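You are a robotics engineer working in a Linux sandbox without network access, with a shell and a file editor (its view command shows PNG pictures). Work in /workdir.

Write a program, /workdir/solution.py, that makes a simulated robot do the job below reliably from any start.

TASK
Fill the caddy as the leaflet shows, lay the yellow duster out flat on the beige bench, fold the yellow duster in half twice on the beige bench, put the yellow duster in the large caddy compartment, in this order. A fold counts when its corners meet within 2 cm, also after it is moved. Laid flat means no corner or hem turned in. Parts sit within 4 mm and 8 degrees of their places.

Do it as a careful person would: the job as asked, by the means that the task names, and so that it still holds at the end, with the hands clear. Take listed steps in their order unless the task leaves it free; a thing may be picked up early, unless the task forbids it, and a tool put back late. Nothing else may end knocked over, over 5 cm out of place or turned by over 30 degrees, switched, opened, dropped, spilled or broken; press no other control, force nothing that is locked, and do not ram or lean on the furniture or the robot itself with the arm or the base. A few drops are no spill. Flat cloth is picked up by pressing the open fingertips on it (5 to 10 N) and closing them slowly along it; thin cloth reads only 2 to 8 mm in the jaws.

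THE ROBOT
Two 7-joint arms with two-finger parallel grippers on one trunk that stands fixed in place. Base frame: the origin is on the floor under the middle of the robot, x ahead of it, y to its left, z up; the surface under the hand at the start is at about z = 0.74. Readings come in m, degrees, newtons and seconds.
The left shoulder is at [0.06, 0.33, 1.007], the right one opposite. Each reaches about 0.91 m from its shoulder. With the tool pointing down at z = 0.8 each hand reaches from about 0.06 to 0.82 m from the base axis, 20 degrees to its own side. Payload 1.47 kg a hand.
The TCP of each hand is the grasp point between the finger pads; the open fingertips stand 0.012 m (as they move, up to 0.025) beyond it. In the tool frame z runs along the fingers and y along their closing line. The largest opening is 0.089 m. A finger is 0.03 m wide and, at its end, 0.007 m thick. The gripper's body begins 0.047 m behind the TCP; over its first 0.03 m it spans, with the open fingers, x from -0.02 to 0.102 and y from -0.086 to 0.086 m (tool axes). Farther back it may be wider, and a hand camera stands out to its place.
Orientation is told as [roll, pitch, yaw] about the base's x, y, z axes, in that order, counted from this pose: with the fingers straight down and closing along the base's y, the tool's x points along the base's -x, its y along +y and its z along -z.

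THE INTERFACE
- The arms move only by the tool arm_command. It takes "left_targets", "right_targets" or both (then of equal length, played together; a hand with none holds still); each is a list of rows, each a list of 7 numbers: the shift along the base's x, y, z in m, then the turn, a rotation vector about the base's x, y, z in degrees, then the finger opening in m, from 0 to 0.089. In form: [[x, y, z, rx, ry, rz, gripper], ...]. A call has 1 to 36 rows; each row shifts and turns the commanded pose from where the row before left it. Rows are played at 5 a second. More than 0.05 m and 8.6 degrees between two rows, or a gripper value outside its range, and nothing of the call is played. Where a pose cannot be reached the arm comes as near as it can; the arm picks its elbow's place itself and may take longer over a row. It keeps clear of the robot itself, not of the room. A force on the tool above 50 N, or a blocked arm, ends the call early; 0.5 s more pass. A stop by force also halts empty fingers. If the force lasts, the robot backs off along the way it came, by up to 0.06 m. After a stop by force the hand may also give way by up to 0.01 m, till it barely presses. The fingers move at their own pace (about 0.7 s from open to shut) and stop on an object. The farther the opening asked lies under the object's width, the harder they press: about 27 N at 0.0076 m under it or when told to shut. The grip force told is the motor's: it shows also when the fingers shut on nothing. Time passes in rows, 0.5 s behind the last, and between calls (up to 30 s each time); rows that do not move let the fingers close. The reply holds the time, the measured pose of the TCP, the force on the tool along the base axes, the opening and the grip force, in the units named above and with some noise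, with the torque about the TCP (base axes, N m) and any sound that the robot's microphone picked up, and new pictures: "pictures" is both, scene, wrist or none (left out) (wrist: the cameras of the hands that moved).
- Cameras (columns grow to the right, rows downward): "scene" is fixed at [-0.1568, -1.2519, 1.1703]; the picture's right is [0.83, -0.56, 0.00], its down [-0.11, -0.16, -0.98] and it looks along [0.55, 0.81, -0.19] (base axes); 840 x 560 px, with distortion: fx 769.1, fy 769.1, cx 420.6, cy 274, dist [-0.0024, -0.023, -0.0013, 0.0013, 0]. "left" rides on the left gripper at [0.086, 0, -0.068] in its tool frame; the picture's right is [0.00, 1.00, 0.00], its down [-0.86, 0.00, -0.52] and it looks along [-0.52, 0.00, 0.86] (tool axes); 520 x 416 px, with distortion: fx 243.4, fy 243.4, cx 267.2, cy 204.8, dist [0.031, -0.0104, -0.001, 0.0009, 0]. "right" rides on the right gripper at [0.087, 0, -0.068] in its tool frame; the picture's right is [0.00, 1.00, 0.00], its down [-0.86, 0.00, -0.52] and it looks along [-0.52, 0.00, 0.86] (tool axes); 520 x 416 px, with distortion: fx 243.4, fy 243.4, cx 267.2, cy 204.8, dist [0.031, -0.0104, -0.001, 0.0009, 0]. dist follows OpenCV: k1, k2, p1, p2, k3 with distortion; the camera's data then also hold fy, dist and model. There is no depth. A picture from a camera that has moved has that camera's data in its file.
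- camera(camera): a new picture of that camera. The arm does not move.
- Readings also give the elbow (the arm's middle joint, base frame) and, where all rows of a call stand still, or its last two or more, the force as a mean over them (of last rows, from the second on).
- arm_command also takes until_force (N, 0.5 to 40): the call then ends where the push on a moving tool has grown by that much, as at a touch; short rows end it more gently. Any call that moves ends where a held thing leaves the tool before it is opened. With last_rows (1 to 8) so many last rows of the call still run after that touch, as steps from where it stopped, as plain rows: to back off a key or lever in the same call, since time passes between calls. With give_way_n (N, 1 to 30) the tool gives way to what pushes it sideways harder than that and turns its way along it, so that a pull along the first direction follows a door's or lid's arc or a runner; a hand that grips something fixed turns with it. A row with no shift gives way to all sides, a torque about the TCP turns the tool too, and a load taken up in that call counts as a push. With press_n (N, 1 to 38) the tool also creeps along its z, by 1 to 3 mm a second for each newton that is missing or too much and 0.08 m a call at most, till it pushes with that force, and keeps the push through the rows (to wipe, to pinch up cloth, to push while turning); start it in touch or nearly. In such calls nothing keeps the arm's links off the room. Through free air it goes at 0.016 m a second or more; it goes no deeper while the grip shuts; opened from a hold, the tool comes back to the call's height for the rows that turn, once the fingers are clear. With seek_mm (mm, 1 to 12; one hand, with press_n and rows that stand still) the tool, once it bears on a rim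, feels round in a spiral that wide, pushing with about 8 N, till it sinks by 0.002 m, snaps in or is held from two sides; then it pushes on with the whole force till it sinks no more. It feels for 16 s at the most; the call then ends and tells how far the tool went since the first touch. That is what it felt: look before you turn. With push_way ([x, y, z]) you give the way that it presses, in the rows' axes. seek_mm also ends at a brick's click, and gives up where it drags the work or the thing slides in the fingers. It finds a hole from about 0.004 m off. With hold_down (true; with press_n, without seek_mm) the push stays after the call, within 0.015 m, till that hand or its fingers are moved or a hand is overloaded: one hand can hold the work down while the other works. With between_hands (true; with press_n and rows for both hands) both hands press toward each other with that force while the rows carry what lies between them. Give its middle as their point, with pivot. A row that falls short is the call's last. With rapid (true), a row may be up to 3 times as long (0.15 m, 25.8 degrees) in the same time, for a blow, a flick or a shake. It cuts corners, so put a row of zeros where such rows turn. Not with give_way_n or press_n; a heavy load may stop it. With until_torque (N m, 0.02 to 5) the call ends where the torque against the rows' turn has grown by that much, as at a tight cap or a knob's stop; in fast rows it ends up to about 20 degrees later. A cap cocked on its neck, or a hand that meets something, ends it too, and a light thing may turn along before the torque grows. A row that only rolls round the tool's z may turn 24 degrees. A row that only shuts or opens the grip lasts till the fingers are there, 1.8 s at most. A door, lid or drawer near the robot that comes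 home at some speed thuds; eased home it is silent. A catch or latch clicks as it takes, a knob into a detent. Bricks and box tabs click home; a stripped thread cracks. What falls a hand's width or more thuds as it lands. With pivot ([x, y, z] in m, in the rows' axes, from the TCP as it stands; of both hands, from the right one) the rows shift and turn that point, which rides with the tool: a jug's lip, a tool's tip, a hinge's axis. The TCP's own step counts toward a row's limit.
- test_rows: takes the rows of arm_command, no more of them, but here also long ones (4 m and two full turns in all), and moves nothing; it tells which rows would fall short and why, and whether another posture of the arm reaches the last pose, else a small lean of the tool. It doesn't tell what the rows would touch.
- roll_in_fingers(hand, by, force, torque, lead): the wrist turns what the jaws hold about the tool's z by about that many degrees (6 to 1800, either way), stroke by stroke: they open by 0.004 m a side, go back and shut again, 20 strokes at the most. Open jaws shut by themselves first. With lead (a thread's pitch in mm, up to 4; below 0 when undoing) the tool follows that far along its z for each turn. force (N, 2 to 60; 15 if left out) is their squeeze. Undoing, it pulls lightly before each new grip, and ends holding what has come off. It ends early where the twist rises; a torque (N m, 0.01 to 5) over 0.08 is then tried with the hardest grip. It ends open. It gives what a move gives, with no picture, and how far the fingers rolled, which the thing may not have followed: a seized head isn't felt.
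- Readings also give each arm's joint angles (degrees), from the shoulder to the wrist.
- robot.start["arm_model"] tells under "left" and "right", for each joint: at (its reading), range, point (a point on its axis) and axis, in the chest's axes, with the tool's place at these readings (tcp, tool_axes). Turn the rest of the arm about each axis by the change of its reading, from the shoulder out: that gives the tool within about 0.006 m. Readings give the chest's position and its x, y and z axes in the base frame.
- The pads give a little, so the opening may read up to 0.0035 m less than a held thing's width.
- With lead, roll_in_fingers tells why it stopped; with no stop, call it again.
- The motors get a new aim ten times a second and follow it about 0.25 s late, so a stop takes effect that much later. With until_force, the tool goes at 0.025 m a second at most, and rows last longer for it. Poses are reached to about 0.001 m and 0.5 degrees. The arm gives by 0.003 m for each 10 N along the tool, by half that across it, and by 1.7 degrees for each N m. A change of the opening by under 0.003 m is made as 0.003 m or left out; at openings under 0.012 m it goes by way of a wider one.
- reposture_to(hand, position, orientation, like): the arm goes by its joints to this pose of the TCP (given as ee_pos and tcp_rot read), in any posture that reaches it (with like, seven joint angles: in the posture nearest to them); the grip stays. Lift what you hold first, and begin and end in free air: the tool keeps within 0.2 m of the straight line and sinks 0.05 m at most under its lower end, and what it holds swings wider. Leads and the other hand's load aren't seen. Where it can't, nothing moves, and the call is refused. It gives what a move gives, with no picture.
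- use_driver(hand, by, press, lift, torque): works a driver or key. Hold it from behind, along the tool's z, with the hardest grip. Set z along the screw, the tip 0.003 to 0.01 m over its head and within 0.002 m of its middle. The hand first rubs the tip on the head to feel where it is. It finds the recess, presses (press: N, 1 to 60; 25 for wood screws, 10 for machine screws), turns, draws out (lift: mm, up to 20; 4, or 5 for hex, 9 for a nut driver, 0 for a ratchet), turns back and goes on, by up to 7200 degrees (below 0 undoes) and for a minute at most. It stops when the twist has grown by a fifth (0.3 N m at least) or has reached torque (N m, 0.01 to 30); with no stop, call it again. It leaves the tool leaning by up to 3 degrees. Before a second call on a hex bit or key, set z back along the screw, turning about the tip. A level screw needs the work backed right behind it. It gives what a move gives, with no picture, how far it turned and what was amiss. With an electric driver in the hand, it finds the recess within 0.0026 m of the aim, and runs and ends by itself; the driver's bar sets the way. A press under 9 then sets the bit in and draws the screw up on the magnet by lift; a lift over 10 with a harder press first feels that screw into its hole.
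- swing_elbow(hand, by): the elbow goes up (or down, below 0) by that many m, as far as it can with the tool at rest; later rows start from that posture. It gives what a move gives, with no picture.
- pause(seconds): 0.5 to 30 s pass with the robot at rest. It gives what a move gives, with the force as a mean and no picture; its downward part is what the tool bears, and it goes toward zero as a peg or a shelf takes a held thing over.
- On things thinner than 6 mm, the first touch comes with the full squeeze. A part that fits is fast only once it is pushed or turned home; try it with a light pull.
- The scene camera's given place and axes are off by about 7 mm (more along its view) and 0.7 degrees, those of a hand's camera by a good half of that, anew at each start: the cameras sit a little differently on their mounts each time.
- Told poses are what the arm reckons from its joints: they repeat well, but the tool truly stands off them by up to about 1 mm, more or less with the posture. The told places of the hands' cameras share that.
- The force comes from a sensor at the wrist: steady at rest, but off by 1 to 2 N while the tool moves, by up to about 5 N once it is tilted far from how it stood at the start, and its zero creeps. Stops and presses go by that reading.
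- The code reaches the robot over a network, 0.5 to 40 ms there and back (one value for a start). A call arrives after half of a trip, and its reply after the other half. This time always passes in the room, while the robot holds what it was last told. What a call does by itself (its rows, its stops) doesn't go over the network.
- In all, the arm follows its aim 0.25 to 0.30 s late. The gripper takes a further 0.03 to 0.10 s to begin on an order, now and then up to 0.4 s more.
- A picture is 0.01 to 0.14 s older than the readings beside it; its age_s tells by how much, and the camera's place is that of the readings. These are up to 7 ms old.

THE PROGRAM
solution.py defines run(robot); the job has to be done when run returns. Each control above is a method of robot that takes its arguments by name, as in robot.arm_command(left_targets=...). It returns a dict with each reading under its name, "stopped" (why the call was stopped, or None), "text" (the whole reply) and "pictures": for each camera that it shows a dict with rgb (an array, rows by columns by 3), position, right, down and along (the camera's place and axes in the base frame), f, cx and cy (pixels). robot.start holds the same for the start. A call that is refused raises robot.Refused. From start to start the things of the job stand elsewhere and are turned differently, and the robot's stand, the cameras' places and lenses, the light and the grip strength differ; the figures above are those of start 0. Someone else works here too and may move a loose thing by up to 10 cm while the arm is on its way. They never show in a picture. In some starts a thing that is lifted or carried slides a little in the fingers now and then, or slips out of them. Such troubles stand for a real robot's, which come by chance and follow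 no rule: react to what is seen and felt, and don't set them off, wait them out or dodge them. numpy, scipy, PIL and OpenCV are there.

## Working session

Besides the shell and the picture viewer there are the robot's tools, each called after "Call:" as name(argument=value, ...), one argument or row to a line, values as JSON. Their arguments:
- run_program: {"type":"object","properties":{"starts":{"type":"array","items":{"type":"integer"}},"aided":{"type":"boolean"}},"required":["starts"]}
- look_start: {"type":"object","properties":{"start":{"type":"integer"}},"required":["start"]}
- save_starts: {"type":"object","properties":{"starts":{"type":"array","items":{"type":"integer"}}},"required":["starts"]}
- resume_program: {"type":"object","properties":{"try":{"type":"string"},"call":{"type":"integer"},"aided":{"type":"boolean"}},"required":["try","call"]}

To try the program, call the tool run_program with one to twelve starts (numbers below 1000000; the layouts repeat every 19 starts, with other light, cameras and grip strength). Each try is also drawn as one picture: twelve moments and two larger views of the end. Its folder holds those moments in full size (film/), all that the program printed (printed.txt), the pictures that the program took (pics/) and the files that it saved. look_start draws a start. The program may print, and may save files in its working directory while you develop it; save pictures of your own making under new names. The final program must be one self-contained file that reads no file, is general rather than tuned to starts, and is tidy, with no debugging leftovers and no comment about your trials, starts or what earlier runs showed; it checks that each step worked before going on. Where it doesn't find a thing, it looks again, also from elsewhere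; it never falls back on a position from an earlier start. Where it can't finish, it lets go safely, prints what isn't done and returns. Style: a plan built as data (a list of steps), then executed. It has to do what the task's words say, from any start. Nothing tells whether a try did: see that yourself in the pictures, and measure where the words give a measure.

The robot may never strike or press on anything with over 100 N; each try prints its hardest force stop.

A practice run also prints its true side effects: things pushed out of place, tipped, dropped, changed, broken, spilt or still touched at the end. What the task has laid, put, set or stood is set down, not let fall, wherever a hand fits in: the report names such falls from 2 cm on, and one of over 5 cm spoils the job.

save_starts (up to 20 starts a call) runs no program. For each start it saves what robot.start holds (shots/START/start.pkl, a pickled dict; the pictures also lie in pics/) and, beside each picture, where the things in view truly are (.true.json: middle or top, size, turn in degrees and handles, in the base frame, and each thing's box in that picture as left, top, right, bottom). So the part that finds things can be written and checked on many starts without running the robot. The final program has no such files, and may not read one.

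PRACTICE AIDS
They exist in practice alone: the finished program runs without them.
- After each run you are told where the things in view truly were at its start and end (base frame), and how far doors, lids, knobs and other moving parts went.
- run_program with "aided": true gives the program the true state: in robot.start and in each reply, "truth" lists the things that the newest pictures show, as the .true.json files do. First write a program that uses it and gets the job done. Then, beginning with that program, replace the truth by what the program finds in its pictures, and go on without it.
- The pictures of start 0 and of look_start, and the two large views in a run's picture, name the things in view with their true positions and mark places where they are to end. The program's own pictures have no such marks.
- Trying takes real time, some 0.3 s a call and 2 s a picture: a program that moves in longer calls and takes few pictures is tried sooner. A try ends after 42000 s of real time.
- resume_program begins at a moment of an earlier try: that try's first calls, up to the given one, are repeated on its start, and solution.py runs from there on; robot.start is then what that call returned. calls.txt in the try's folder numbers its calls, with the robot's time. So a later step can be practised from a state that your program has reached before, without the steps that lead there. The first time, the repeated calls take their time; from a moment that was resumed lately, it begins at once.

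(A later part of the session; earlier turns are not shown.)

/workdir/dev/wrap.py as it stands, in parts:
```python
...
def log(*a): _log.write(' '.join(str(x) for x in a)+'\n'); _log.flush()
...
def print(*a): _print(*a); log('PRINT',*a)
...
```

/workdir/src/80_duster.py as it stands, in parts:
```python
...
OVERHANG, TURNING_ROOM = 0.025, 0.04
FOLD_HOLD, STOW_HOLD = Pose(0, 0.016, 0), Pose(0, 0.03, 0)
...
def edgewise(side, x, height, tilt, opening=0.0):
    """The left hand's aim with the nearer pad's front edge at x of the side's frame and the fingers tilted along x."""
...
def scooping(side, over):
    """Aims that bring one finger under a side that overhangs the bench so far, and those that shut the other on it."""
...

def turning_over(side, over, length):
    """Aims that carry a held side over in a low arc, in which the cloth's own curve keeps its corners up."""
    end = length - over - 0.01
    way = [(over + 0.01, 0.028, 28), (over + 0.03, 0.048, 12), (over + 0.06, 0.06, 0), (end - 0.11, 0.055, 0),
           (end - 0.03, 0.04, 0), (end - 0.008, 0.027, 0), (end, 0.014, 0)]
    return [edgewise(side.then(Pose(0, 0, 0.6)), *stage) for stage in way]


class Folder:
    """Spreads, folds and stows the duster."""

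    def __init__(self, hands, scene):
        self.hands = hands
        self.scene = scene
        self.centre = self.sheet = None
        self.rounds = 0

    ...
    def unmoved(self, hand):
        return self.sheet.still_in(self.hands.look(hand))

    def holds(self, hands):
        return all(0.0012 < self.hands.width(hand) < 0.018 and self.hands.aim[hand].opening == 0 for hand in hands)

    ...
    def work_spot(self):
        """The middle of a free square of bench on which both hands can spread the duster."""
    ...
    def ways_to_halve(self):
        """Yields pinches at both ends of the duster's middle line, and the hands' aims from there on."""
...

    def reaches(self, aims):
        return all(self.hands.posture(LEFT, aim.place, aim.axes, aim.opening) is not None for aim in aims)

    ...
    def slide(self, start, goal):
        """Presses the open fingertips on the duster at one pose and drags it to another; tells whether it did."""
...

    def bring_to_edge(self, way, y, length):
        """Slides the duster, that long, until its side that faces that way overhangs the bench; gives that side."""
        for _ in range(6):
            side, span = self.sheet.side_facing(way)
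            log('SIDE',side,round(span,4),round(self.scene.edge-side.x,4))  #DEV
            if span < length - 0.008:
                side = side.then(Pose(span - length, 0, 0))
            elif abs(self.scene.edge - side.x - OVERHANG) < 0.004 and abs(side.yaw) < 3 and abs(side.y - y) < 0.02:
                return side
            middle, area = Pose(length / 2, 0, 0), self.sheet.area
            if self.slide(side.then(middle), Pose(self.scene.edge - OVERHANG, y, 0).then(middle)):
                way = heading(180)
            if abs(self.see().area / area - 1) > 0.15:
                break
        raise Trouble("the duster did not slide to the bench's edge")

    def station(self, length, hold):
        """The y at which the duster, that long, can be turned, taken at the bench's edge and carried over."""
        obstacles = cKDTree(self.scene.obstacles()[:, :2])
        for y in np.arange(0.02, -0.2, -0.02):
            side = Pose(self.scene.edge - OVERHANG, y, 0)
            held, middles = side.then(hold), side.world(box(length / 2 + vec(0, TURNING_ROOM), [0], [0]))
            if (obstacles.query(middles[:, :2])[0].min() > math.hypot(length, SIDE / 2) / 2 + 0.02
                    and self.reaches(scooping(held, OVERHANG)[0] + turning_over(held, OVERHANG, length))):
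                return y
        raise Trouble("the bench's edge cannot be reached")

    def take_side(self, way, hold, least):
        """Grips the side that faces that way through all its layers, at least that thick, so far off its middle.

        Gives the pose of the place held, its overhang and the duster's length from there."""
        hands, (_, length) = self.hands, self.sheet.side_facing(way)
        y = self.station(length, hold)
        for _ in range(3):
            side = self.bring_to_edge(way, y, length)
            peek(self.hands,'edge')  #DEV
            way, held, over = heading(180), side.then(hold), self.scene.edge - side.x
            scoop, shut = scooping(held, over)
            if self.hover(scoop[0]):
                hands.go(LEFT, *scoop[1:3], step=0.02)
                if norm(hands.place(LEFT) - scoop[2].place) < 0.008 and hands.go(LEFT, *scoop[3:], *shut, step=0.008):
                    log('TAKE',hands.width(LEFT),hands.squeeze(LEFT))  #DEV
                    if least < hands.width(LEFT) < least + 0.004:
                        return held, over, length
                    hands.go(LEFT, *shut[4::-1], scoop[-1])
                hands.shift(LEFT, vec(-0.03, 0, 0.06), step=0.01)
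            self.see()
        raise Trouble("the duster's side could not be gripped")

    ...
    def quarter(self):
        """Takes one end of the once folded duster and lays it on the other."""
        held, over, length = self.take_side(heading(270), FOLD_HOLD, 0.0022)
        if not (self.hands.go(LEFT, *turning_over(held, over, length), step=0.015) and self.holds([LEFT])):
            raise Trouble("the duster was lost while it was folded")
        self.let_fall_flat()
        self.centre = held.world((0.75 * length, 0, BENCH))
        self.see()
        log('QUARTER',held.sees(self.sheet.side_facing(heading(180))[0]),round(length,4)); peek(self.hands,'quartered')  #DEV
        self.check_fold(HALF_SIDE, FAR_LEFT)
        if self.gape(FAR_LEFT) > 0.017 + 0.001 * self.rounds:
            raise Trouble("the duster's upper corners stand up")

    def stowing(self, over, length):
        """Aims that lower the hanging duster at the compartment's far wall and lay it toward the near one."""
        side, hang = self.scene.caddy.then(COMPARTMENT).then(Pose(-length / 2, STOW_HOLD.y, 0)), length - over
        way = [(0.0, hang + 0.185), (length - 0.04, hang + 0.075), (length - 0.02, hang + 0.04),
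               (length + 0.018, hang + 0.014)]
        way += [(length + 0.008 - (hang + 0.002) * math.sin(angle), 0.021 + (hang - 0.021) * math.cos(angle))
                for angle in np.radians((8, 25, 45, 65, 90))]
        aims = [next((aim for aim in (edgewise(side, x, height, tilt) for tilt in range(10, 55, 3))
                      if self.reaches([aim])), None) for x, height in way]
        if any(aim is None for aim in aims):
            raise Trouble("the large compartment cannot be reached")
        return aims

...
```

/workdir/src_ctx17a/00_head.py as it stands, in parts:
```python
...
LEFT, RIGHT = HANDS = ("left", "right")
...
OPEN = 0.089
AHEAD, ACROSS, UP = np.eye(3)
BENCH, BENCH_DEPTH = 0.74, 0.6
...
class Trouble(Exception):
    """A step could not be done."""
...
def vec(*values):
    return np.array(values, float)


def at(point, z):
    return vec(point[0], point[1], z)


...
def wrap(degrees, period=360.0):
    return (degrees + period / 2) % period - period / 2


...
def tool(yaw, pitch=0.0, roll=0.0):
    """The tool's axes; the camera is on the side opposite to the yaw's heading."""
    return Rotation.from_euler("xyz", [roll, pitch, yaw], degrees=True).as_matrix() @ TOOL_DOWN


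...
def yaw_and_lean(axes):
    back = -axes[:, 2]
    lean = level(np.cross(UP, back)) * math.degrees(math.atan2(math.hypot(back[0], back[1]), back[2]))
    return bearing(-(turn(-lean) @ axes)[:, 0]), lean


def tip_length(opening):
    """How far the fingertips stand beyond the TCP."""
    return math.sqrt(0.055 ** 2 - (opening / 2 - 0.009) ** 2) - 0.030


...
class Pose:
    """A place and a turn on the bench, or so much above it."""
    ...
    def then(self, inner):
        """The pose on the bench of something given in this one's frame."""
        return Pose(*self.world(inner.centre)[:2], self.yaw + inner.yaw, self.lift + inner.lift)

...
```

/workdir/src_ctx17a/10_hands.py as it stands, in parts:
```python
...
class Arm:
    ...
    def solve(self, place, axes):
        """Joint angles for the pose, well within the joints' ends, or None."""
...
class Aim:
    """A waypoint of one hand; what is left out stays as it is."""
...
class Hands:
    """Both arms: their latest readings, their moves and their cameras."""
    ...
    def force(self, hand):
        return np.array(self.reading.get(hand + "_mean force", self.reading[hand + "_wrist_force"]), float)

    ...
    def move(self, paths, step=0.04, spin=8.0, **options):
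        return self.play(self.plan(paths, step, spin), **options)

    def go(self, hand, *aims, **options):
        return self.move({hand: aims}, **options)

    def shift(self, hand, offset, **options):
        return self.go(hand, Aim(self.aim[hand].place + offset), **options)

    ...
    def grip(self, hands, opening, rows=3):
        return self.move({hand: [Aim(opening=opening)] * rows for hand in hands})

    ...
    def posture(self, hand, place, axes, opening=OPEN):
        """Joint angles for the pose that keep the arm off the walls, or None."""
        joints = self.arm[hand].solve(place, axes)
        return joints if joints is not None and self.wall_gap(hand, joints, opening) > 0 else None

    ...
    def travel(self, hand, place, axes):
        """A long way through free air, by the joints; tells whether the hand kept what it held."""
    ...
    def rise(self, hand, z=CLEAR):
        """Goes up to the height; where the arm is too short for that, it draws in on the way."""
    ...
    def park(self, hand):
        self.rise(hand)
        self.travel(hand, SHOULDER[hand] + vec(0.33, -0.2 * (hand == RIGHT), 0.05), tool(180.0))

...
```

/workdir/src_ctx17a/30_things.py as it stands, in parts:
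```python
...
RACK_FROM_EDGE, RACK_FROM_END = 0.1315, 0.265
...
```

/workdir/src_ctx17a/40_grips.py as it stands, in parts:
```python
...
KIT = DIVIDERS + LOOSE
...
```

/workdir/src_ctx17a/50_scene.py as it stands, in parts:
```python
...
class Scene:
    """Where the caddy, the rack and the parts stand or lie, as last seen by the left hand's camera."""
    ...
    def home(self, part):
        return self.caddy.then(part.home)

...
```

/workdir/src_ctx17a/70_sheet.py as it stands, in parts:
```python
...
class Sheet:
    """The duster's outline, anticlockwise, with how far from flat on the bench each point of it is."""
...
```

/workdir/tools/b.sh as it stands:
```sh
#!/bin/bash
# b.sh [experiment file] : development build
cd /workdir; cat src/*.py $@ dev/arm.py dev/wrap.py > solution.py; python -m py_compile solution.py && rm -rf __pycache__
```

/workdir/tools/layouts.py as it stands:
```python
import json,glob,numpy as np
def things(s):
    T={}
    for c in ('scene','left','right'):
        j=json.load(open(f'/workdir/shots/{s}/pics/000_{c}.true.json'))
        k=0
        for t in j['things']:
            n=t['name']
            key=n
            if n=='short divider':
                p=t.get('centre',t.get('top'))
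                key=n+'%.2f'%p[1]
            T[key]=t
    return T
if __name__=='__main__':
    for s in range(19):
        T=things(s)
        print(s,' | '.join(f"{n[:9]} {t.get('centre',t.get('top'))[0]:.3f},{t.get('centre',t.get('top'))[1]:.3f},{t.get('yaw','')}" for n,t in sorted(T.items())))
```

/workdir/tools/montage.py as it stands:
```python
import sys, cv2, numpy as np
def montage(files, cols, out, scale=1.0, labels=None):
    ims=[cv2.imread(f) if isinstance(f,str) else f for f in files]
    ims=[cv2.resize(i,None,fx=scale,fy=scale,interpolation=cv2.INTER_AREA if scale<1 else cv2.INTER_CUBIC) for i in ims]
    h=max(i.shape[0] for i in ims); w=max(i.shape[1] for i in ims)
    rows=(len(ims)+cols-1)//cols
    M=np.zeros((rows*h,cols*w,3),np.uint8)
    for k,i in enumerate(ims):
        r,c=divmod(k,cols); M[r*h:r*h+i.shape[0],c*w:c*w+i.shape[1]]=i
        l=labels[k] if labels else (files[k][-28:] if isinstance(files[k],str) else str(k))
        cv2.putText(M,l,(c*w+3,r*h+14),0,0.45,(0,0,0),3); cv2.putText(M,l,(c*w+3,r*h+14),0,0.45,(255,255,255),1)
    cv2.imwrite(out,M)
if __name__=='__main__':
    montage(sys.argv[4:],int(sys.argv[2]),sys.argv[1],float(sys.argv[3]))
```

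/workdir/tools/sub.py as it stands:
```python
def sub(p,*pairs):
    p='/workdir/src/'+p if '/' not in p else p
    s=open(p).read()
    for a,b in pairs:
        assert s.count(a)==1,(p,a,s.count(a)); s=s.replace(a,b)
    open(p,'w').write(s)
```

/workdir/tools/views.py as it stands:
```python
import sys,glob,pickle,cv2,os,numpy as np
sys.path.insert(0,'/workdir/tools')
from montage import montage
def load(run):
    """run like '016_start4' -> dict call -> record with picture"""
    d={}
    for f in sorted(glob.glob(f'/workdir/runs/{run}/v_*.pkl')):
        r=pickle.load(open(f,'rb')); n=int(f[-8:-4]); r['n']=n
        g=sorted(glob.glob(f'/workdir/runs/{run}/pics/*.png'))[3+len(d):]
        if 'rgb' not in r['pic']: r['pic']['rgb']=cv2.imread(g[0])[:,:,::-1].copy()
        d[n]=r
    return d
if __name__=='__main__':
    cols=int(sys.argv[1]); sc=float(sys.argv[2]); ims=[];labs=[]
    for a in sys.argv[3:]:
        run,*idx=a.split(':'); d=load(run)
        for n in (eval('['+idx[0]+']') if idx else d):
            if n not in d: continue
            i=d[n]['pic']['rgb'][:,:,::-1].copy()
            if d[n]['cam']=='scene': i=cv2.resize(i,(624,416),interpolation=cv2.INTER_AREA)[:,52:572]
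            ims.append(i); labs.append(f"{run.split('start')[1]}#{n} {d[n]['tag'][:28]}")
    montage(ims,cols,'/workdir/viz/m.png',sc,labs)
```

```bash
cd /workdir && cat > tools/hypo.py <<'EOF'
from lib import *
import lib
lib.log=lambda *a:None
class R: pass
st=pickle.load(open(sorted(glob.glob('/workdir/shots/*/start.pkl'))[0],'rb')); R.start=st
def fake(c,w,l):
    s=Sheet.__new__(Sheet); s.corners=np.array([c+vec(a*w/2,b*l/2,0) for a,b in ((1,1),(-1,1),(-1,-1),(1,-1))]); s.centre=c; return s
class Stop(Exception): pass
for bx in (0.53,0.63,0.68,0.73,0.78):
  for by in (-0.13,-0.18,-0.28,-0.33,-0.38,-0.43,-0.48):
    H=Hands(R); S=Scene(H); F=Folder(H,S); edge=bx-0.3
    S.rack=Pose(edge+RACK_FROM_EDGE,by+0.69,0); S.caddy=Pose(bx-0.01,by+0.68,0); S.where={p:S.home(p) for p in KIT}
    H.walls=vec(S.edge + BENCH_DEPTH, S.rack.y + RACK_FROM_END + 0.015); out=[]
    def hov(*a):
        hand=a[0] if len(a)>1 else LEFT; aim=a[-1]; out.append(hand[0]+('' if H.arm[hand].solve(aim.place,aim.axes) is not None else '!hover')); return False
    F.hover=hov
    try:
        spot=F.work_spot(); out.append(np.round(spot[:2],2)); F.sheet=fake(spot,0.3,0.3)
        _,_,c=next(F.ways_to_halve()); out.append(np.round(c[:2],2))
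        for c,length,hold,yaw in ((c,0.305,FOLD_HOLD,90),(None,0.154,STOW_HOLD,-90)):
            if c is None: c=vec(edge-0.025+0.235,y,BENCH)
            y=F.station(length,hold); out.append(round(y,2))
            F.slide(Pose(*c[:2],yaw),Pose(edge-0.025+length/2,y,0))
        F.stowing(0.025,0.154); out.append('ok')
    except (Trouble,StopIteration) as t: out.append(repr(t))
    print(bx,by,*out,flush=True)
EOF
cd tools && timeout 500 python hypo.py
```

```text
0.53 -0.13 [ 0.5 -0. ] [ 0.4 -0. ] 0.02 l 0.02 l ok
0.53 -0.18 [ 0.5 -0. ] [ 0.4 -0. ] 0.02 l 0.02 l ok
0.53 -0.28 [ 0.5 -0.1] [ 0.4 -0.1] 0.02 l 0.02 l ok
0.53 -0.33 [ 0.5  -0.16] [ 0.4  -0.16] 0.0 l 0.02 l ok
0.53 -0.38 [ 0.5  -0.22] [ 0.4  -0.22] -0.06 l 0.02 l ok
0.53 -0.43 [ 0.5  -0.26] [ 0.4  -0.26] -0.1 l 0.0 l ok
0.53 -0.48 Trouble('there is no room to spread the duster')
0.63 -0.13 [ 0.52 -0.  ] [ 0.5 -0. ] 0.0 l -0.02 l ok
0.63 -0.18 [ 0.52 -0.  ] [ 0.5 -0. ] 0.0 l -0.02 l ok
0.63 -0.28 [ 0.52 -0.02] [ 0.5  -0.02] 0.0 l -0.02 l ok
0.63 -0.33 [ 0.52 -0.06] [ 0.5  -0.06] 0.0 l -0.02 l ok
0.63 -0.38 [ 0.52 -0.12] [ 0.5  -0.12] -0.06 l -0.02 l ok
0.63 -0.43 [ 0.52 -0.16] [ 0.5  -0.16] -0.1 l -0.02 l ok
0.63 -0.48 [ 0.52 -0.22] [ 0.5  -0.22] -0.16 l!hover -0.06 l ok
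0.68 -0.13 [ 0.57 -0.  ] [ 0.55 -0.  ] -0.02 l -0.04 l ok
0.68 -0.18 [ 0.57 -0.  ] [ 0.55 -0.  ] -0.02 l -0.04 l ok
0.68 -0.28 [ 0.57 -0.02] [ 0.55 -0.02] -0.02 l -0.04 l ok
0.68 -0.33 [ 0.57 -0.06] [ 0.55 -0.06] -0.02 l -0.04 l ok
0.68 -0.38 [ 0.57 -0.12] [ 0.55 -0.12] -0.06 l -0.04 l ok
0.68 -0.43 [ 0.57 -0.16] [ 0.55 -0.16] -0.1 l -0.04 l ok
0.68 -0.48 [ 0.57 -0.22] [ 0.55 -0.22] Trouble("the bench's edge cannot be reached")
0.73 -0.13 [ 0.62 -0.  ] [ 0.6 -0. ] -0.04 l -0.06 l ok
0.73 -0.18 [ 0.62 -0.  ] [ 0.6 -0. ] -0.04 l -0.06 l ok
0.73 -0.28 [ 0.62 -0.02] [ 0.6  -0.02] -0.04 l -0.06 l ok
0.73 -0.33 [ 0.62 -0.06] [ 0.6  -0.06] -0.04 l -0.06 l ok
0.73 -0.38 [ 0.62 -0.12] [ 0.6  -0.12] Trouble("the bench's edge cannot be reached")
0.73 -0.43 [ 0.62 -0.16] [ 0.6  -0.16] Trouble("the bench's edge cannot be reached")
0.73 -0.48 Trouble('there is no room to spread the duster')
0.78 -0.13 [ 0.67 -0.  ] [ 0.65 -0.  ] Trouble("the bench's edge cannot be reached")
0.78 -0.18 [ 0.67 -0.  ] [ 0.65 -0.  ] Trouble("the bench's edge cannot be reached")
0.78 -0.28 [ 0.67 -0.  ] [ 0.65 -0.  ] Trouble("the bench's edge cannot be reached")
0.78 -0.33 [ 0.67 -0.06] [ 0.65 -0.06] Trouble("the bench's edge cannot be reached")
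0.78 -0.38 Trouble('there is no room to spread the duster')
0.78 -0.43 Trouble('there is no room to spread the duster')
0.78 -0.48 Trouble('there is no room to spread the duster')
```

```bash
cd /workdir && python - <<'EOF'
import sys,re
sys.path.insert(0,'tools')
from sub import sub
s=open('src/80_duster.py').read()
a=s.index("def turning_over(side"); b=s.index("class Folder:")
s=s[:a]+s[b:]
a=s.index("    def reaches(self, aims):"); b=s.index("    def bring_to_edge(")
s=s[:a]+'''    def reaches(self, aims, hand=LEFT):
        return all(self.hands.posture(hand, aim.place, aim.axes, aim.opening) is not None for aim in aims)

    def carrying(self, side, way, most):
        """Aims for a held side along a way of (x, height, tilt), tilted so much more at most for reach; or None."""
        options = [[edgewise(side, x, height, tilt + more) for more in range(0, most, 3)] for x, height, tilt in way]
        aims = [next((aim for aim in tilted if self.reaches([aim])), None) for tilted in options]
        return aims if all(aims) else None

    def turning_over(self, side, over, length):
        """Aims that carry a held side over in a low arc, in which the cloth's own curve keeps its corners up."""
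        end = length - over - 0.01
        way = [(over + 0.01, 0.028, 28), (over + 0.03, 0.048, 12), (over + 0.06, 0.06, 0), (end - 0.11, 0.055, 0),
               (end - 0.03, 0.04, 0), (end - 0.008, 0.027, 0), (end, 0.014, 0)]
        return self.carrying(side.then(Pose(0, 0, 0.6)), way, 25)

    def hover(self, hand, aim):
        """Brings the open hand to the aim; tells whether the duster still lies as seen."""
        hands = self.hands
        if hand == RIGHT:
            hands.park(LEFT)
        hands.rise(hand, aim.place[2])
        hands.travel(hand, aim.place, aim.axes)
        hands.grip([hand], OPEN, 2)
        return self.unmoved(hand)

    def way_to_slide(self, start, goal):
        """The hand that drags the duster from one pose to another, the left if it can, its aim above, and its path."""
        twist, options = wrap(goal.yaw - start.yaw), []
        turned = goal.centre + vec(TURNING_ROOM * abs(twist) / 90, 0, 0)
        way = [(start.centre + share * (turned - start.centre), share) for share in np.linspace(0, 1, 7)]
        for hand, yaw in product(HANDS, (90, -90, 0, 180)):
            path = [Aim(at(place, BENCH + 0.004 + tip_length(OPEN)), tool(start.yaw + yaw + share * twist), OPEN)
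                    for place, share in way + [(goal.centre, 1.0)]]
            above = replace(path[0], place=path[0].place + UP * 0.14)
            if self.reaches([above, *path], hand):
                postures = [self.hands.posture(hand, aim.place, aim.axes) for aim in path]
                if np.abs(np.diff(postures, axis=0)).max() < 90:
                    options.append((hand == RIGHT, np.abs(postures)[:, 6].max() + 50 * (yaw % 180 == 0),
                                    hand, above, path))
        if not options:
            raise Trouble("the duster cannot be reached to slide it")
        return min(options, key=lambda option: option[:2])[2:]

    def slide(self, start, goal):
        """Presses the open fingertips on the duster at one pose and drags it to another; tells whether it did."""
        hands, (hand, above, path) = self.hands, self.way_to_slide(start, goal)
        log('SLIDE',hand,start,goal,yaw_and_lean(above.axes)[0])  #DEV
        if not self.hover(hand, above):
            return False
        hands.go(hand, Aim(path[0].place + UP * 0.005), step=0.03)
        for _ in range(4):
            hands.move({hand: [Aim()] * 8}, press_n=3)
            if hands.force(hand)[2] > 2:
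                break
        for aim in path:
            aim.place[2] = hands.aim[hand].place[2]
        hands.go(hand, *path[1:], step=0.008, spin=5, press_n=3)
        hands.shift(hand, UP * 0.08)
        self.centre = at(goal.centre, BENCH)
        return True

'''+s[b:]
open('src/80_duster.py','w').write(s)
sub('80_duster.py',
("self.reaches(scooping(held, OVERHANG)[0] + turning_over(held, OVERHANG, length))):","self.reaches(scooping(held, OVERHANG)[0]) and self.turning_over(held, OVERHANG, length)):"),
("if self.hover(scoop[0]):","if self.hover(LEFT, scoop[0]):"),
("""        if not (self.hands.go(LEFT, *turning_over(held, over, length), step=0.015) and self.holds([LEFT])):
""","""        aims = self.turning_over(held, over, length)
        if not (aims and self.hands.go(LEFT, *aims, step=0.015) and self.holds([LEFT])):
"""),
("""        aims = [next((aim for aim in (edgewise(side, x, height, tilt) for tilt in range(10, 55, 3))
                      if self.reaches([aim])), None) for x, height in way]
        if any(aim is None for aim in aims):
""","""        aims = self.carrying(side, [(x, height, 10) for x, height in way], 45)
        if aims is None:
"""))
EOF
tools/final.sh; python tools/names.py; cd tools && timeout 500 python hypo.py | tail -26; cd ..; tools/b.sh
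```

```text
2519 solution.py
unused []
lines 2519 long []
0.63 -0.28 [ 0.52 -0.02] [ 0.5  -0.02] 0.0 l -0.02 l ok
0.63 -0.33 [ 0.52 -0.06] [ 0.5  -0.06] 0.0 l -0.02 l ok
0.63 -0.38 [ 0.52 -0.12] [ 0.5  -0.12] -0.06 l -0.02 l ok
0.63 -0.43 [ 0.52 -0.16] [ 0.5  -0.16] -0.1 l -0.02 l ok
0.63 -0.48 [ 0.52 -0.22] [ 0.5  -0.22] -0.16 r -0.06 l ok
0.68 -0.13 [ 0.57 -0.  ] [ 0.55 -0.  ] -0.02 l -0.04 l ok
0.68 -0.18 [ 0.57 -0.  ] [ 0.55 -0.  ] -0.02 l -0.04 l ok
0.68 -0.28 [ 0.57 -0.02] [ 0.55 -0.02] -0.02 l -0.04 l ok
0.68 -0.33 [ 0.57 -0.06] [ 0.55 -0.06] -0.02 l -0.04 l ok
0.68 -0.38 [ 0.57 -0.12] [ 0.55 -0.12] -0.06 l -0.04 l ok
0.68 -0.43 [ 0.57 -0.16] [ 0.55 -0.16] -0.1 l -0.04 l ok
0.68 -0.48 [ 0.57 -0.22] [ 0.55 -0.22] -0.16 r -0.06 r ok
0.73 -0.13 [ 0.62 -0.  ] [ 0.6 -0. ] -0.04 l -0.06 l ok
0.73 -0.18 [ 0.62 -0.  ] [ 0.6 -0. ] -0.04 l -0.06 l ok
0.73 -0.28 [ 0.62 -0.02] [ 0.6  -0.02] -0.04 l -0.06 l ok
0.73 -0.33 [ 0.62 -0.06] [ 0.6  -0.06] -0.04 l -0.06 l ok
0.73 -0.38 [ 0.62 -0.12] [ 0.6  -0.12] -0.06 r -0.06 l ok
0.73 -0.43 [ 0.62 -0.16] [ 0.6  -0.16] -0.1 r -0.06 r ok
0.73 -0.48 Trouble('there is no room to spread the duster')
0.78 -0.13 [ 0.67 -0.  ] [ 0.65 -0.  ] -0.04 l -0.04 r ok
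0.78 -0.18 [ 0.67 -0.  ] [ 0.65 -0.  ] -0.04 l -0.04 r ok
0.78 -0.28 [ 0.67 -0.  ] [ 0.65 -0.  ] -0.04 l -0.04 r ok
0.78 -0.33 [ 0.67 -0.06] [ 0.65 -0.06] -0.04 r -0.04 r ok
0.78 -0.38 Trouble('there is no room to spread the duster')
0.78 -0.43 Trouble('there is no room to spread the duster')
0.78 -0.48 Trouble('there is no room to spread the duster')
```

Call:
run_program(
  starts=[570,574,576,577],
  aided=true,
)

```text
start 570: the program ran to its end; ended at 818 s after 504 calls; force stops 0; side effects: none; picture: runs/097_start570/film.png
truly, at the start (base frame, m): caddy middle [0.663, 0.256, 0.765], turned -90.0 degrees; long divider middle [0.494, 0.26, 0.765], turned -90.0 degrees; short divider middle [0.529, 0.326, 0.765], turned -90.0 degrees; short divider middle [0.529, 0.194, 0.765], turned -90.0 degrees; glass spray bottle middle [0.418, 0.305, 0.816], turned 104.0 degrees; cream cleaner bottle middle [0.545, 0.462, 0.811], turned -123.0 degrees; pink sponge middle [0.414, 0.115, 0.77], turned 27.0 degrees; yellow duster middle [0.604, -0.171, 0.756], its own corners [[0.657, -0.09, 0.742], [0.719, -0.166, 0.741], [0.494, -0.203, 0.741], [0.604, -0.07, 0.745]], 33% lying open; beige bench top [0.68, -0.43, 0.74], turned -90.0 degrees; large caddy compartment top [0.663, 0.31, 0.743], turned -90.0 degrees
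truly, at the end (base frame, m): caddy middle [0.664, 0.256, 0.765], turned -90.0 degrees; long divider middle [0.664, 0.21, 0.766], turned 0.0 degrees; short divider middle [0.63, 0.155, 0.766], turned -90.0 degrees; short divider middle [0.698, 0.154, 0.766], turned -90.0 degrees; glass spray bottle middle [0.732, 0.154, 0.82], turned -91.0 degrees; cream cleaner bottle middle [0.665, 0.155, 0.815], turned -93.0 degrees; pink sponge middle [0.597, 0.157, 0.774], turned -90.0 degrees; yellow duster middle [0.669, 0.313, 0.748], its own corners [[0.597, 0.38, 0.751], [0.6, 0.387, 0.751], [0.598, 0.381, 0.754], [0.596, 0.379, 0.745]], 26% lying open; beige bench top [0.68, -0.43, 0.74], turned -90.0 degrees; large caddy compartment top [0.664, 0.31, 0.743], turned -90.0 degrees
The job is done.

start 574: the program ran to its end; ended at 874 s after 541 calls; force stops 0; side effects: none; picture: runs/097_start574/film.png
truly, at the start (base frame, m): caddy middle [0.615, 0.353, 0.765], turned -89.0 degrees; long divider middle [0.444, 0.36, 0.765], turned -90.0 degrees; short divider middle [0.479, 0.426, 0.765], turned -90.0 degrees; short divider middle [0.479, 0.294, 0.765], turned -90.0 degrees; glass spray bottle middle [0.37, 0.515, 0.816], turned 87.0 degrees; cream cleaner bottle middle [0.391, 0.382, 0.811], turned -74.0 degrees; pink sponge middle [0.375, 0.137, 0.77], turned 70.0 degrees; yellow duster middle [0.549, -0.036, 0.756], its own corners [[0.595, 0.041, 0.746], [0.668, -0.039, 0.741], [0.437, -0.073, 0.742], [0.49, 0.057, 0.741]], 34% lying open; beige bench top [0.63, -0.33, 0.74], turned -90.0 degrees; large caddy compartment top [0.614, 0.407, 0.743], turned -89.0 degrees; leaflet middle [0.834, 0.36, 0.873], turned -90.0 degrees
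truly, at the end (base frame, m): caddy middle [0.614, 0.351, 0.765], turned -89.0 degrees; long divider middle [0.615, 0.305, 0.766], turned 0.0 degrees; short divider middle [0.582, 0.25, 0.766], turned 91.0 degrees; short divider middle [0.649, 0.25, 0.766], turned -89.0 degrees; glass spray bottle middle [0.683, 0.248, 0.82], turned -90.0 degrees; cream cleaner bottle middle [0.615, 0.248, 0.815], turned -90.0 degrees; pink sponge middle [0.548, 0.248, 0.774], turned -90.0 degrees; yellow duster middle [0.608, 0.408, 0.748], its own corners [[0.536, 0.475, 0.754], [0.537, 0.478, 0.745], [0.536, 0.477, 0.746], [0.538, 0.48, 0.746]], 27% lying open; beige bench top [0.63, -0.33, 0.74], turned -90.0 degrees; large caddy compartment top [0.614, 0.405, 0.743], turned -89.0 degrees
The job is done.

start 576: the program ran to its end; ended at 914 s after 580 calls; force stops 0; side effects: none; picture: runs/097_start576/film.png
truly, at the start (base frame, m): caddy middle [0.516, 0.277, 0.765], turned -91.0 degrees; long divider middle [0.344, 0.31, 0.765], turned -90.0 degrees; short divider middle [0.379, 0.376, 0.765], turned -90.0 degrees; short divider middle [0.379, 0.244, 0.765], turned -90.0 degrees; glass spray bottle middle [0.266, 0.065, 0.816], turned 151.0 degrees; cream cleaner bottle middle [0.266, 0.286, 0.811], turned 172.0 degrees; pink sponge middle [0.302, 0.515, 0.77], turned 37.0 degrees; yellow duster middle [0.484, -0.109, 0.755], its own corners [[0.541, -0.049, 0.743], [0.599, -0.139, 0.741], [0.389, -0.112, 0.741], [0.429, 0.029, 0.741]], 41% lying open; beige bench top [0.53, -0.38, 0.74], turned -90.0 degrees; large caddy compartment top [0.516, 0.331, 0.743], turned -91.0 degrees; leaflet middle [0.734, 0.31, 0.873], turned -90.0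 degrees
truly, at the end (base frame, m): caddy middle [0.516, 0.274, 0.765], turned -91.0 degrees; long divider middle [0.515, 0.227, 0.766], turned 179.0 degrees; short divider middle [0.481, 0.173, 0.766], turned 89.0 degrees; short divider middle [0.549, 0.173, 0.766], turned -91.0 degrees; glass spray bottle middle [0.583, 0.173, 0.82], turned -92.0 degrees; cream cleaner bottle middle [0.515, 0.174, 0.815], turned -92.0 degrees; pink sponge middle [0.447, 0.174, 0.774], turned -90.0 degrees; yellow duster middle [0.517, 0.33, 0.748], its own corners [[0.447, 0.405, 0.747], [0.451, 0.404, 0.748], [0.449, 0.402, 0.749], [0.447, 0.399, 0.745]], 26% lying open; beige bench top [0.53, -0.38, 0.74], turned -90.0 degrees; large caddy compartment top [0.516, 0.328, 0.743], turned -91.0 degrees; leaflet middle [0.734, 0.31, 0.873], turned -90.0 degrees
Looking again: the near short divider is not in the hand.
The job is done.

start 577: the program ran to its end; ended at 718 s after 467 calls; force stops 0; side effects: none; picture: runs/097_start577/film.png
truly, at the start (base frame, m): caddy middle [0.65, 0.412, 0.765], turned -89.0 degrees; long divider middle [0.494, 0.36, 0.765], turned -90.0 degrees; short divider middle [0.529, 0.426, 0.765], turned -90.0 degrees; short divider middle [0.529, 0.294, 0.765], turned -90.0 degrees; glass spray bottle middle [0.388, 0.131, 0.816], turned 117.0 degrees; cream cleaner bottle middle [0.429, 0.312, 0.811], turned -50.0 degrees; pink sponge middle [0.425, 0.469, 0.77], turned -73.0 degrees; yellow duster middle [0.572, -0.124, 0.754], its own corners [[0.629, -0.033, 0.742], [0.684, -0.114, 0.741], [0.456, -0.186, 0.741], [0.489, -0.023, 0.741]], 42% lying open; beige bench top [0.68, -0.33, 0.74], turned -90.0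 degrees; large caddy compartment top [0.649, 0.466, 0.743], turned -89.0 degrees
truly, at the end (base frame, m): caddy middle [0.657, 0.412, 0.765], turned -88.0 degrees; long divider middle [0.658, 0.366, 0.766], turned -178.0 degrees; short divider middle [0.626, 0.31, 0.766], turned 92.0 degrees; short divider middle [0.694, 0.312, 0.766], turned -88.0 degrees; glass spray bottle middle [0.729, 0.314, 0.82], turned -87.0 degrees; cream cleaner bottle middle [0.661, 0.312, 0.815], turned -89.0 degrees; pink sponge middle [0.593, 0.311, 0.774], turned -88.0 degrees; yellow duster middle [0.656, 0.469, 0.748], its own corners [[0.588, 0.541, 0.75], [0.588, 0.543, 0.749], [0.584, 0.54, 0.746], [0.583, 0.535, 0.745]], 27% lying open; beige bench top [0.68, -0.33, 0.74], turned -90.0 degrees; large caddy compartment top [0.656, 0.466, 0.743], turned -88.0 degrees
The job is done.
```

```bash
cd /workdir && grep -v '^  #' runs/097_start574/log.txt | grep "MOUNT\|SITS\|follow\|calib\|caddy\|STEP\|DOWN" | cut -c1-170 | head -90; echo; grep -B8 "PRINT Looking" runs/097_start576/log.txt | cut -c1-330; grep -B3 "in the way" runs/085_start418/log.txt | cut -c1-400 | head
```

```text
STEP find the kit
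caddy 1 1.0
calib 3 0.95
calib 3 0.83
calib 7 1.0
calib 7 0.93
MOUNT [-0.0007954077103737093, 0.0020693053208903703, 0.0008560724941240768, -0.10208593843834926, -0.394393861721986, -0.1565905906159383] (614.1,351.7,0.79) (460.1,359.
STEP put the long divider in its place
follow long divider 1 1.0 (443.3,359.8,-0.06) (0.7,0.2,0.06)
follow long divider 1 1.0 (443.2,360.2,-0.06) (0.8,-0.2,0.06)
caddy 1 1.0
DOWN long divider (0.0,0.0,0.00) 0.0427 [-0.05, 0.17, 0.01]
DOWN long divider (0.8,0.0,0.00) 0.0015 [-0.05, -0.05, 0.02]
caddy 3 1.0
follow long divider 3 1.0 (615.5,305.7,90.42) (0.3,-0.5,-0.42)
SITS long divider (0.3,-0.5,-0.27) true (-0.0,-0.2,-1.00)
STEP put the far short divider in its place
follow far short divider 1 1.0 (478.0,293.8,-0.09) (1.0,0.2,0.09)
follow far short divider 1 0.98 (478.2,294.2,-0.04) (0.8,-0.2,0.04)
caddy 1 1.0
DOWN far short divider (0.0,0.0,0.00) 0.0015 [-0.02, -0.04, 0.01]
caddy 3 0.97
follow far short divider 3 1.0 (650.0,250.9,0.64) (-0.0,0.1,0.36)
SITS far short divider (0.2,0.4,-0.01) true (-0.8,-0.6,0.00)
STEP put the near short divider in its place
follow near short divider 1 1.0 (478.4,425.5,0.01) (0.6,0.5,-0.01)
follow near short divider 1 1.0 (479.0,425.1,-0.11) (-0.0,0.9,0.11)
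caddy 1 1.0
DOWN near short divider (0.0,0.0,0.00) 0.001 [-0.06, -0.01, 0.0]
caddy 3 0.99
follow near short divider 3 0.99 (581.2,249.1,-179.38) (-0.8,-0.9,0.38)
SITS near short divider (0.7,1.0,-179.94) true (0.2,0.6,-180.00)
STEP put the sponge in its place
follow sponge 1 0.89 (373.4,135.7,160.36) (-1.0,-1.8,-0.36)
follow sponge 1 0.88 (373.7,136.2,160.34) (-0.9,-1.2,-0.34)
caddy 1 1.0
caddy 3 1.0
follow sponge 3 1.0 (547.0,246.9,0.44,z3) (1.0,1.1,-0.44)
SITS sponge (0.1,-1.3,-0.25) true (0.0,-1.5,-1.00)
STEP put the cream cleaner in its place
follow cream cleaner 1 1.0 (389.6,381.1,-0.00) (1.4,0.9,16.00)
follow cream cleaner 1 1.0 (389.6,381.1,-0.00) (1.4,0.9,16.00)
follow cream cleaner 1 1.0 (389.9,381.6,162.00) (-0.9,-0.7,-146.00)
follow cream cleaner 2 1.0 (389.9,381.3,162.00) (-0.8,-1.0,-146.00)
follow cream cleaner 1 1.0 (390.9,381.0,19.00) (0.4,0.9,-3.00)
follow cream cleaner 3 1.0 (390.2,381.2,19.00) (1.0,0.5,-3.00)
follow cream cleaner 1 1.0 (390.0,381.3,17.00) (1.2,0.4,-1.00)
follow cream cleaner 4 1.0 (390.1,381.3,17.00) (1.0,0.4,-1.00)
follow cream cleaner 1 0.94 (389.9,381.2,16.00) (1.3,0.5,-0.00)
follow cream cleaner 1 1.0 (390.5,381.2,16.00) (0.7,0.6,0.00)
follow cream cleaner 5 0.99 (390.3,381.2,16.00) (0.9,0.5,0.00)
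caddy 1 1.0
caddy 3 0.99
follow cream cleaner 3 0.89 (614.4,247.7,0.62,z3) (0.6,0.3,-0.62)
SITS cream cleaner (-0.3,-1.3,-0.62) true (-0.8,-2.7,-1.00)
STEP put the glass spray in its place
follow glass spray 1 0.61 (369.4,513.7,-0.00) (0.6,1.3,177.00)
follow glass spray 1 0.61 (369.4,513.7,-0.00) (0.6,1.3,177.00)
follow glass spray 1 0.85 (369.5,514.5,178.00) (-0.5,-0.5,-1.00)
follow glass spray 2 0.72 (369.7,514.0,178.00) (-0.3,-1.0,-1.00)
follow glass spray 1 0.68 (370.0,514.2,177.00) (0.0,-0.8,0.00)
follow glass spray 1 0.59 (370.2,514.5,177.00) (0.3,-0.5,0.00)
follow glass spray 3 0.68 (369.9,514.3,177.00) (-0.1,-0.7,0.00)
caddy 1 1.0
caddy 2 0.91
follow glass spray 2 0.52 (682.6,248.0,0.53,z3) (0.4,0.0,-0.53)
SITS glass spray (0.2,-0.8,-0.53) true (-0.6,-3.9,-1.00)
STEP check the filled caddy
caddy 3 0.98
follow sponge 3 0.99 (546.9,246.8,0.17,z3) (1.1,1.2,-0.17)
SITS sponge (-0.2,-1.6,-0.44) true (0.0,-1.5,-1.00)
follow cream cleaner 3 0.9 (614.6,247.8,-0.01,z3) (0.4,0.2,0.01)
SITS cream cleaner (-0.3,-1.4,-0.61) true (-0.8,-2.7,-1.00)
follow glass spray 3 0.64 (683.0,247.8,0.07,z3) (-0.0,0.2,-0.07)
SITS glass spray (0.3,-2.1,-0.61) true (-0.6,-3.9,-1.00)
STEP lay the duster out flat
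STEP fold the duster in half
STEP fold the duster in half again
STEP put the duster in the large compartment
caddy 1 0.96
caddy 3 1.0
STEP check the caddy once more
caddy 3 0.98
follow sponge 3 0.98 (546.9,246.7,0.09,z3) (1.1,1.3,-0.09)
SITS sponge (-0.3,-1.9,-0.52) true (0.0,-1.5,-1.00)
follow cream cleaner 3 0.83 (614.5,247.9,0.00,z3) (0.5,0.1,-0.00)
SITS cream cleaner (-0.4,-1.4,-0.61) true (-0.8,-2.7,-1.00)
follow glass spray 3 0.59 (683.0,247.9,0.00,z3) (0.0,0.1,-0.00)
SITS glass spray (0.2,-2.1,-0.61) true (-0.6,-3.9,-1.00)

INHAND near short divider gripped [-0.9 -0.7 -0.2] yaw 0 tilt 0 w 0.0029 25.2 
  #109 140s/135 lift_off<take<fit l:[0.3787 0.3766 0.8151] [ -0.1 -0.3 -90.1] F[ 0.  0.1 -0.2] T[-0.02 0.01 0. ] w0.0029 j[-9, -12, 1, 158, 1, 34, 81]
LOAD near short divider 0.2 -0.2
  #110 141s/137 lift_off<take<fit l:[0.3785 0.3765 0.8746] [ 0.1  0.1 -89.6] F[-0.4 0.1 -0.4] T[ 0.  -0.04 0. ] w0.0029 j[-9, -21, 1, 154, 0, 47, 82]
  #111 camera left tin<fit<execute
INHAND near short divider lifted [-0.5 -0.5 -0.9] yaw 0 tilt 1 w 0.0029 25.1 
  #112 144s/140 travel<fit<execute l:[0.4636 0.2397 0.881 ] [ -0.2 -0.1 139.6] F[-0.6 -1.5 -0.1] T[ 0.14 -0.06 0.01] w0.0 j[13, -4, -1, 136, 0, 47, -28] stopped (left hand): the held thing left the tool; the commanded pose is now the measured one
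LOST near short divider [0.4636 0.2397 0.881 ] 0.0 22.5
PRINT Looking again: the near short divider is not in the hand.
    self.travel(hand, place, axes)
    ~~~~~~~~~~~^^^^^^^^^^^^^^^^^^^
  File "solution.py", line 385, in travel
    raise Lost(f"something is in the way of the {hand} hand")
<run_path>.Lost: something is in the way of the left hand

PRINT CRASH Lost('something is in the way of the left hand')
```

```bash
cd /workdir && ls | head -60 && wc -l src/*.py && ls tools | head -60
```

```text
dev
pics
runs
shots
solution.py
solution_088.py
solution_096.py
src
src_ctx11
src_ctx12
src_ctx13
src_ctx14a
src_ctx15a
src_ctx17a
src_ctx5
src_ctx6
src_ctx7
src_ctx8
src_ctx9
start0
tools
viz
   190 src/00_head.py
   262 src/10_hands.py
    91 src/20_view.py
   215 src/30_things.py
   119 src/35_fallen.py
   110 src/40_grips.py
   218 src/45_rescue.py
   238 src/50_scene.py
   376 src/60_caddy.py
   190 src/70_sheet.py
   503 src/80_duster.py
    50 src/90_plan.py
  2562 total
a.py
b.sh
both.py
bott.py
cal.py
cal2.py
casts.py
chain.py
chamf.py
chamf2.py
chamf3.py
chamf4.py
cloth.py
corners.py
curl.py
curl2.py
drops.py
ends.pkl
ends.py
final.sh
firstflat.py
flat.py
flatq.py
folds.py
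hand.py
hunts.py
hypo.py
jaws.py
judge.py
last.sh
layouts.py
lib.py
lines.py
loc.py
montage.py
mv.py
mv2.py
mv3.py
mv4.py
names.py
notch.py
peeks.py
plans.py
q.py
qs.py
r.sh
reach.py
resc.py
ruf.py
s.sh
sheets.py
shots.py
spr.py
sub.py
sum.py
surv.py
tops.py
trk.py
views.py
```

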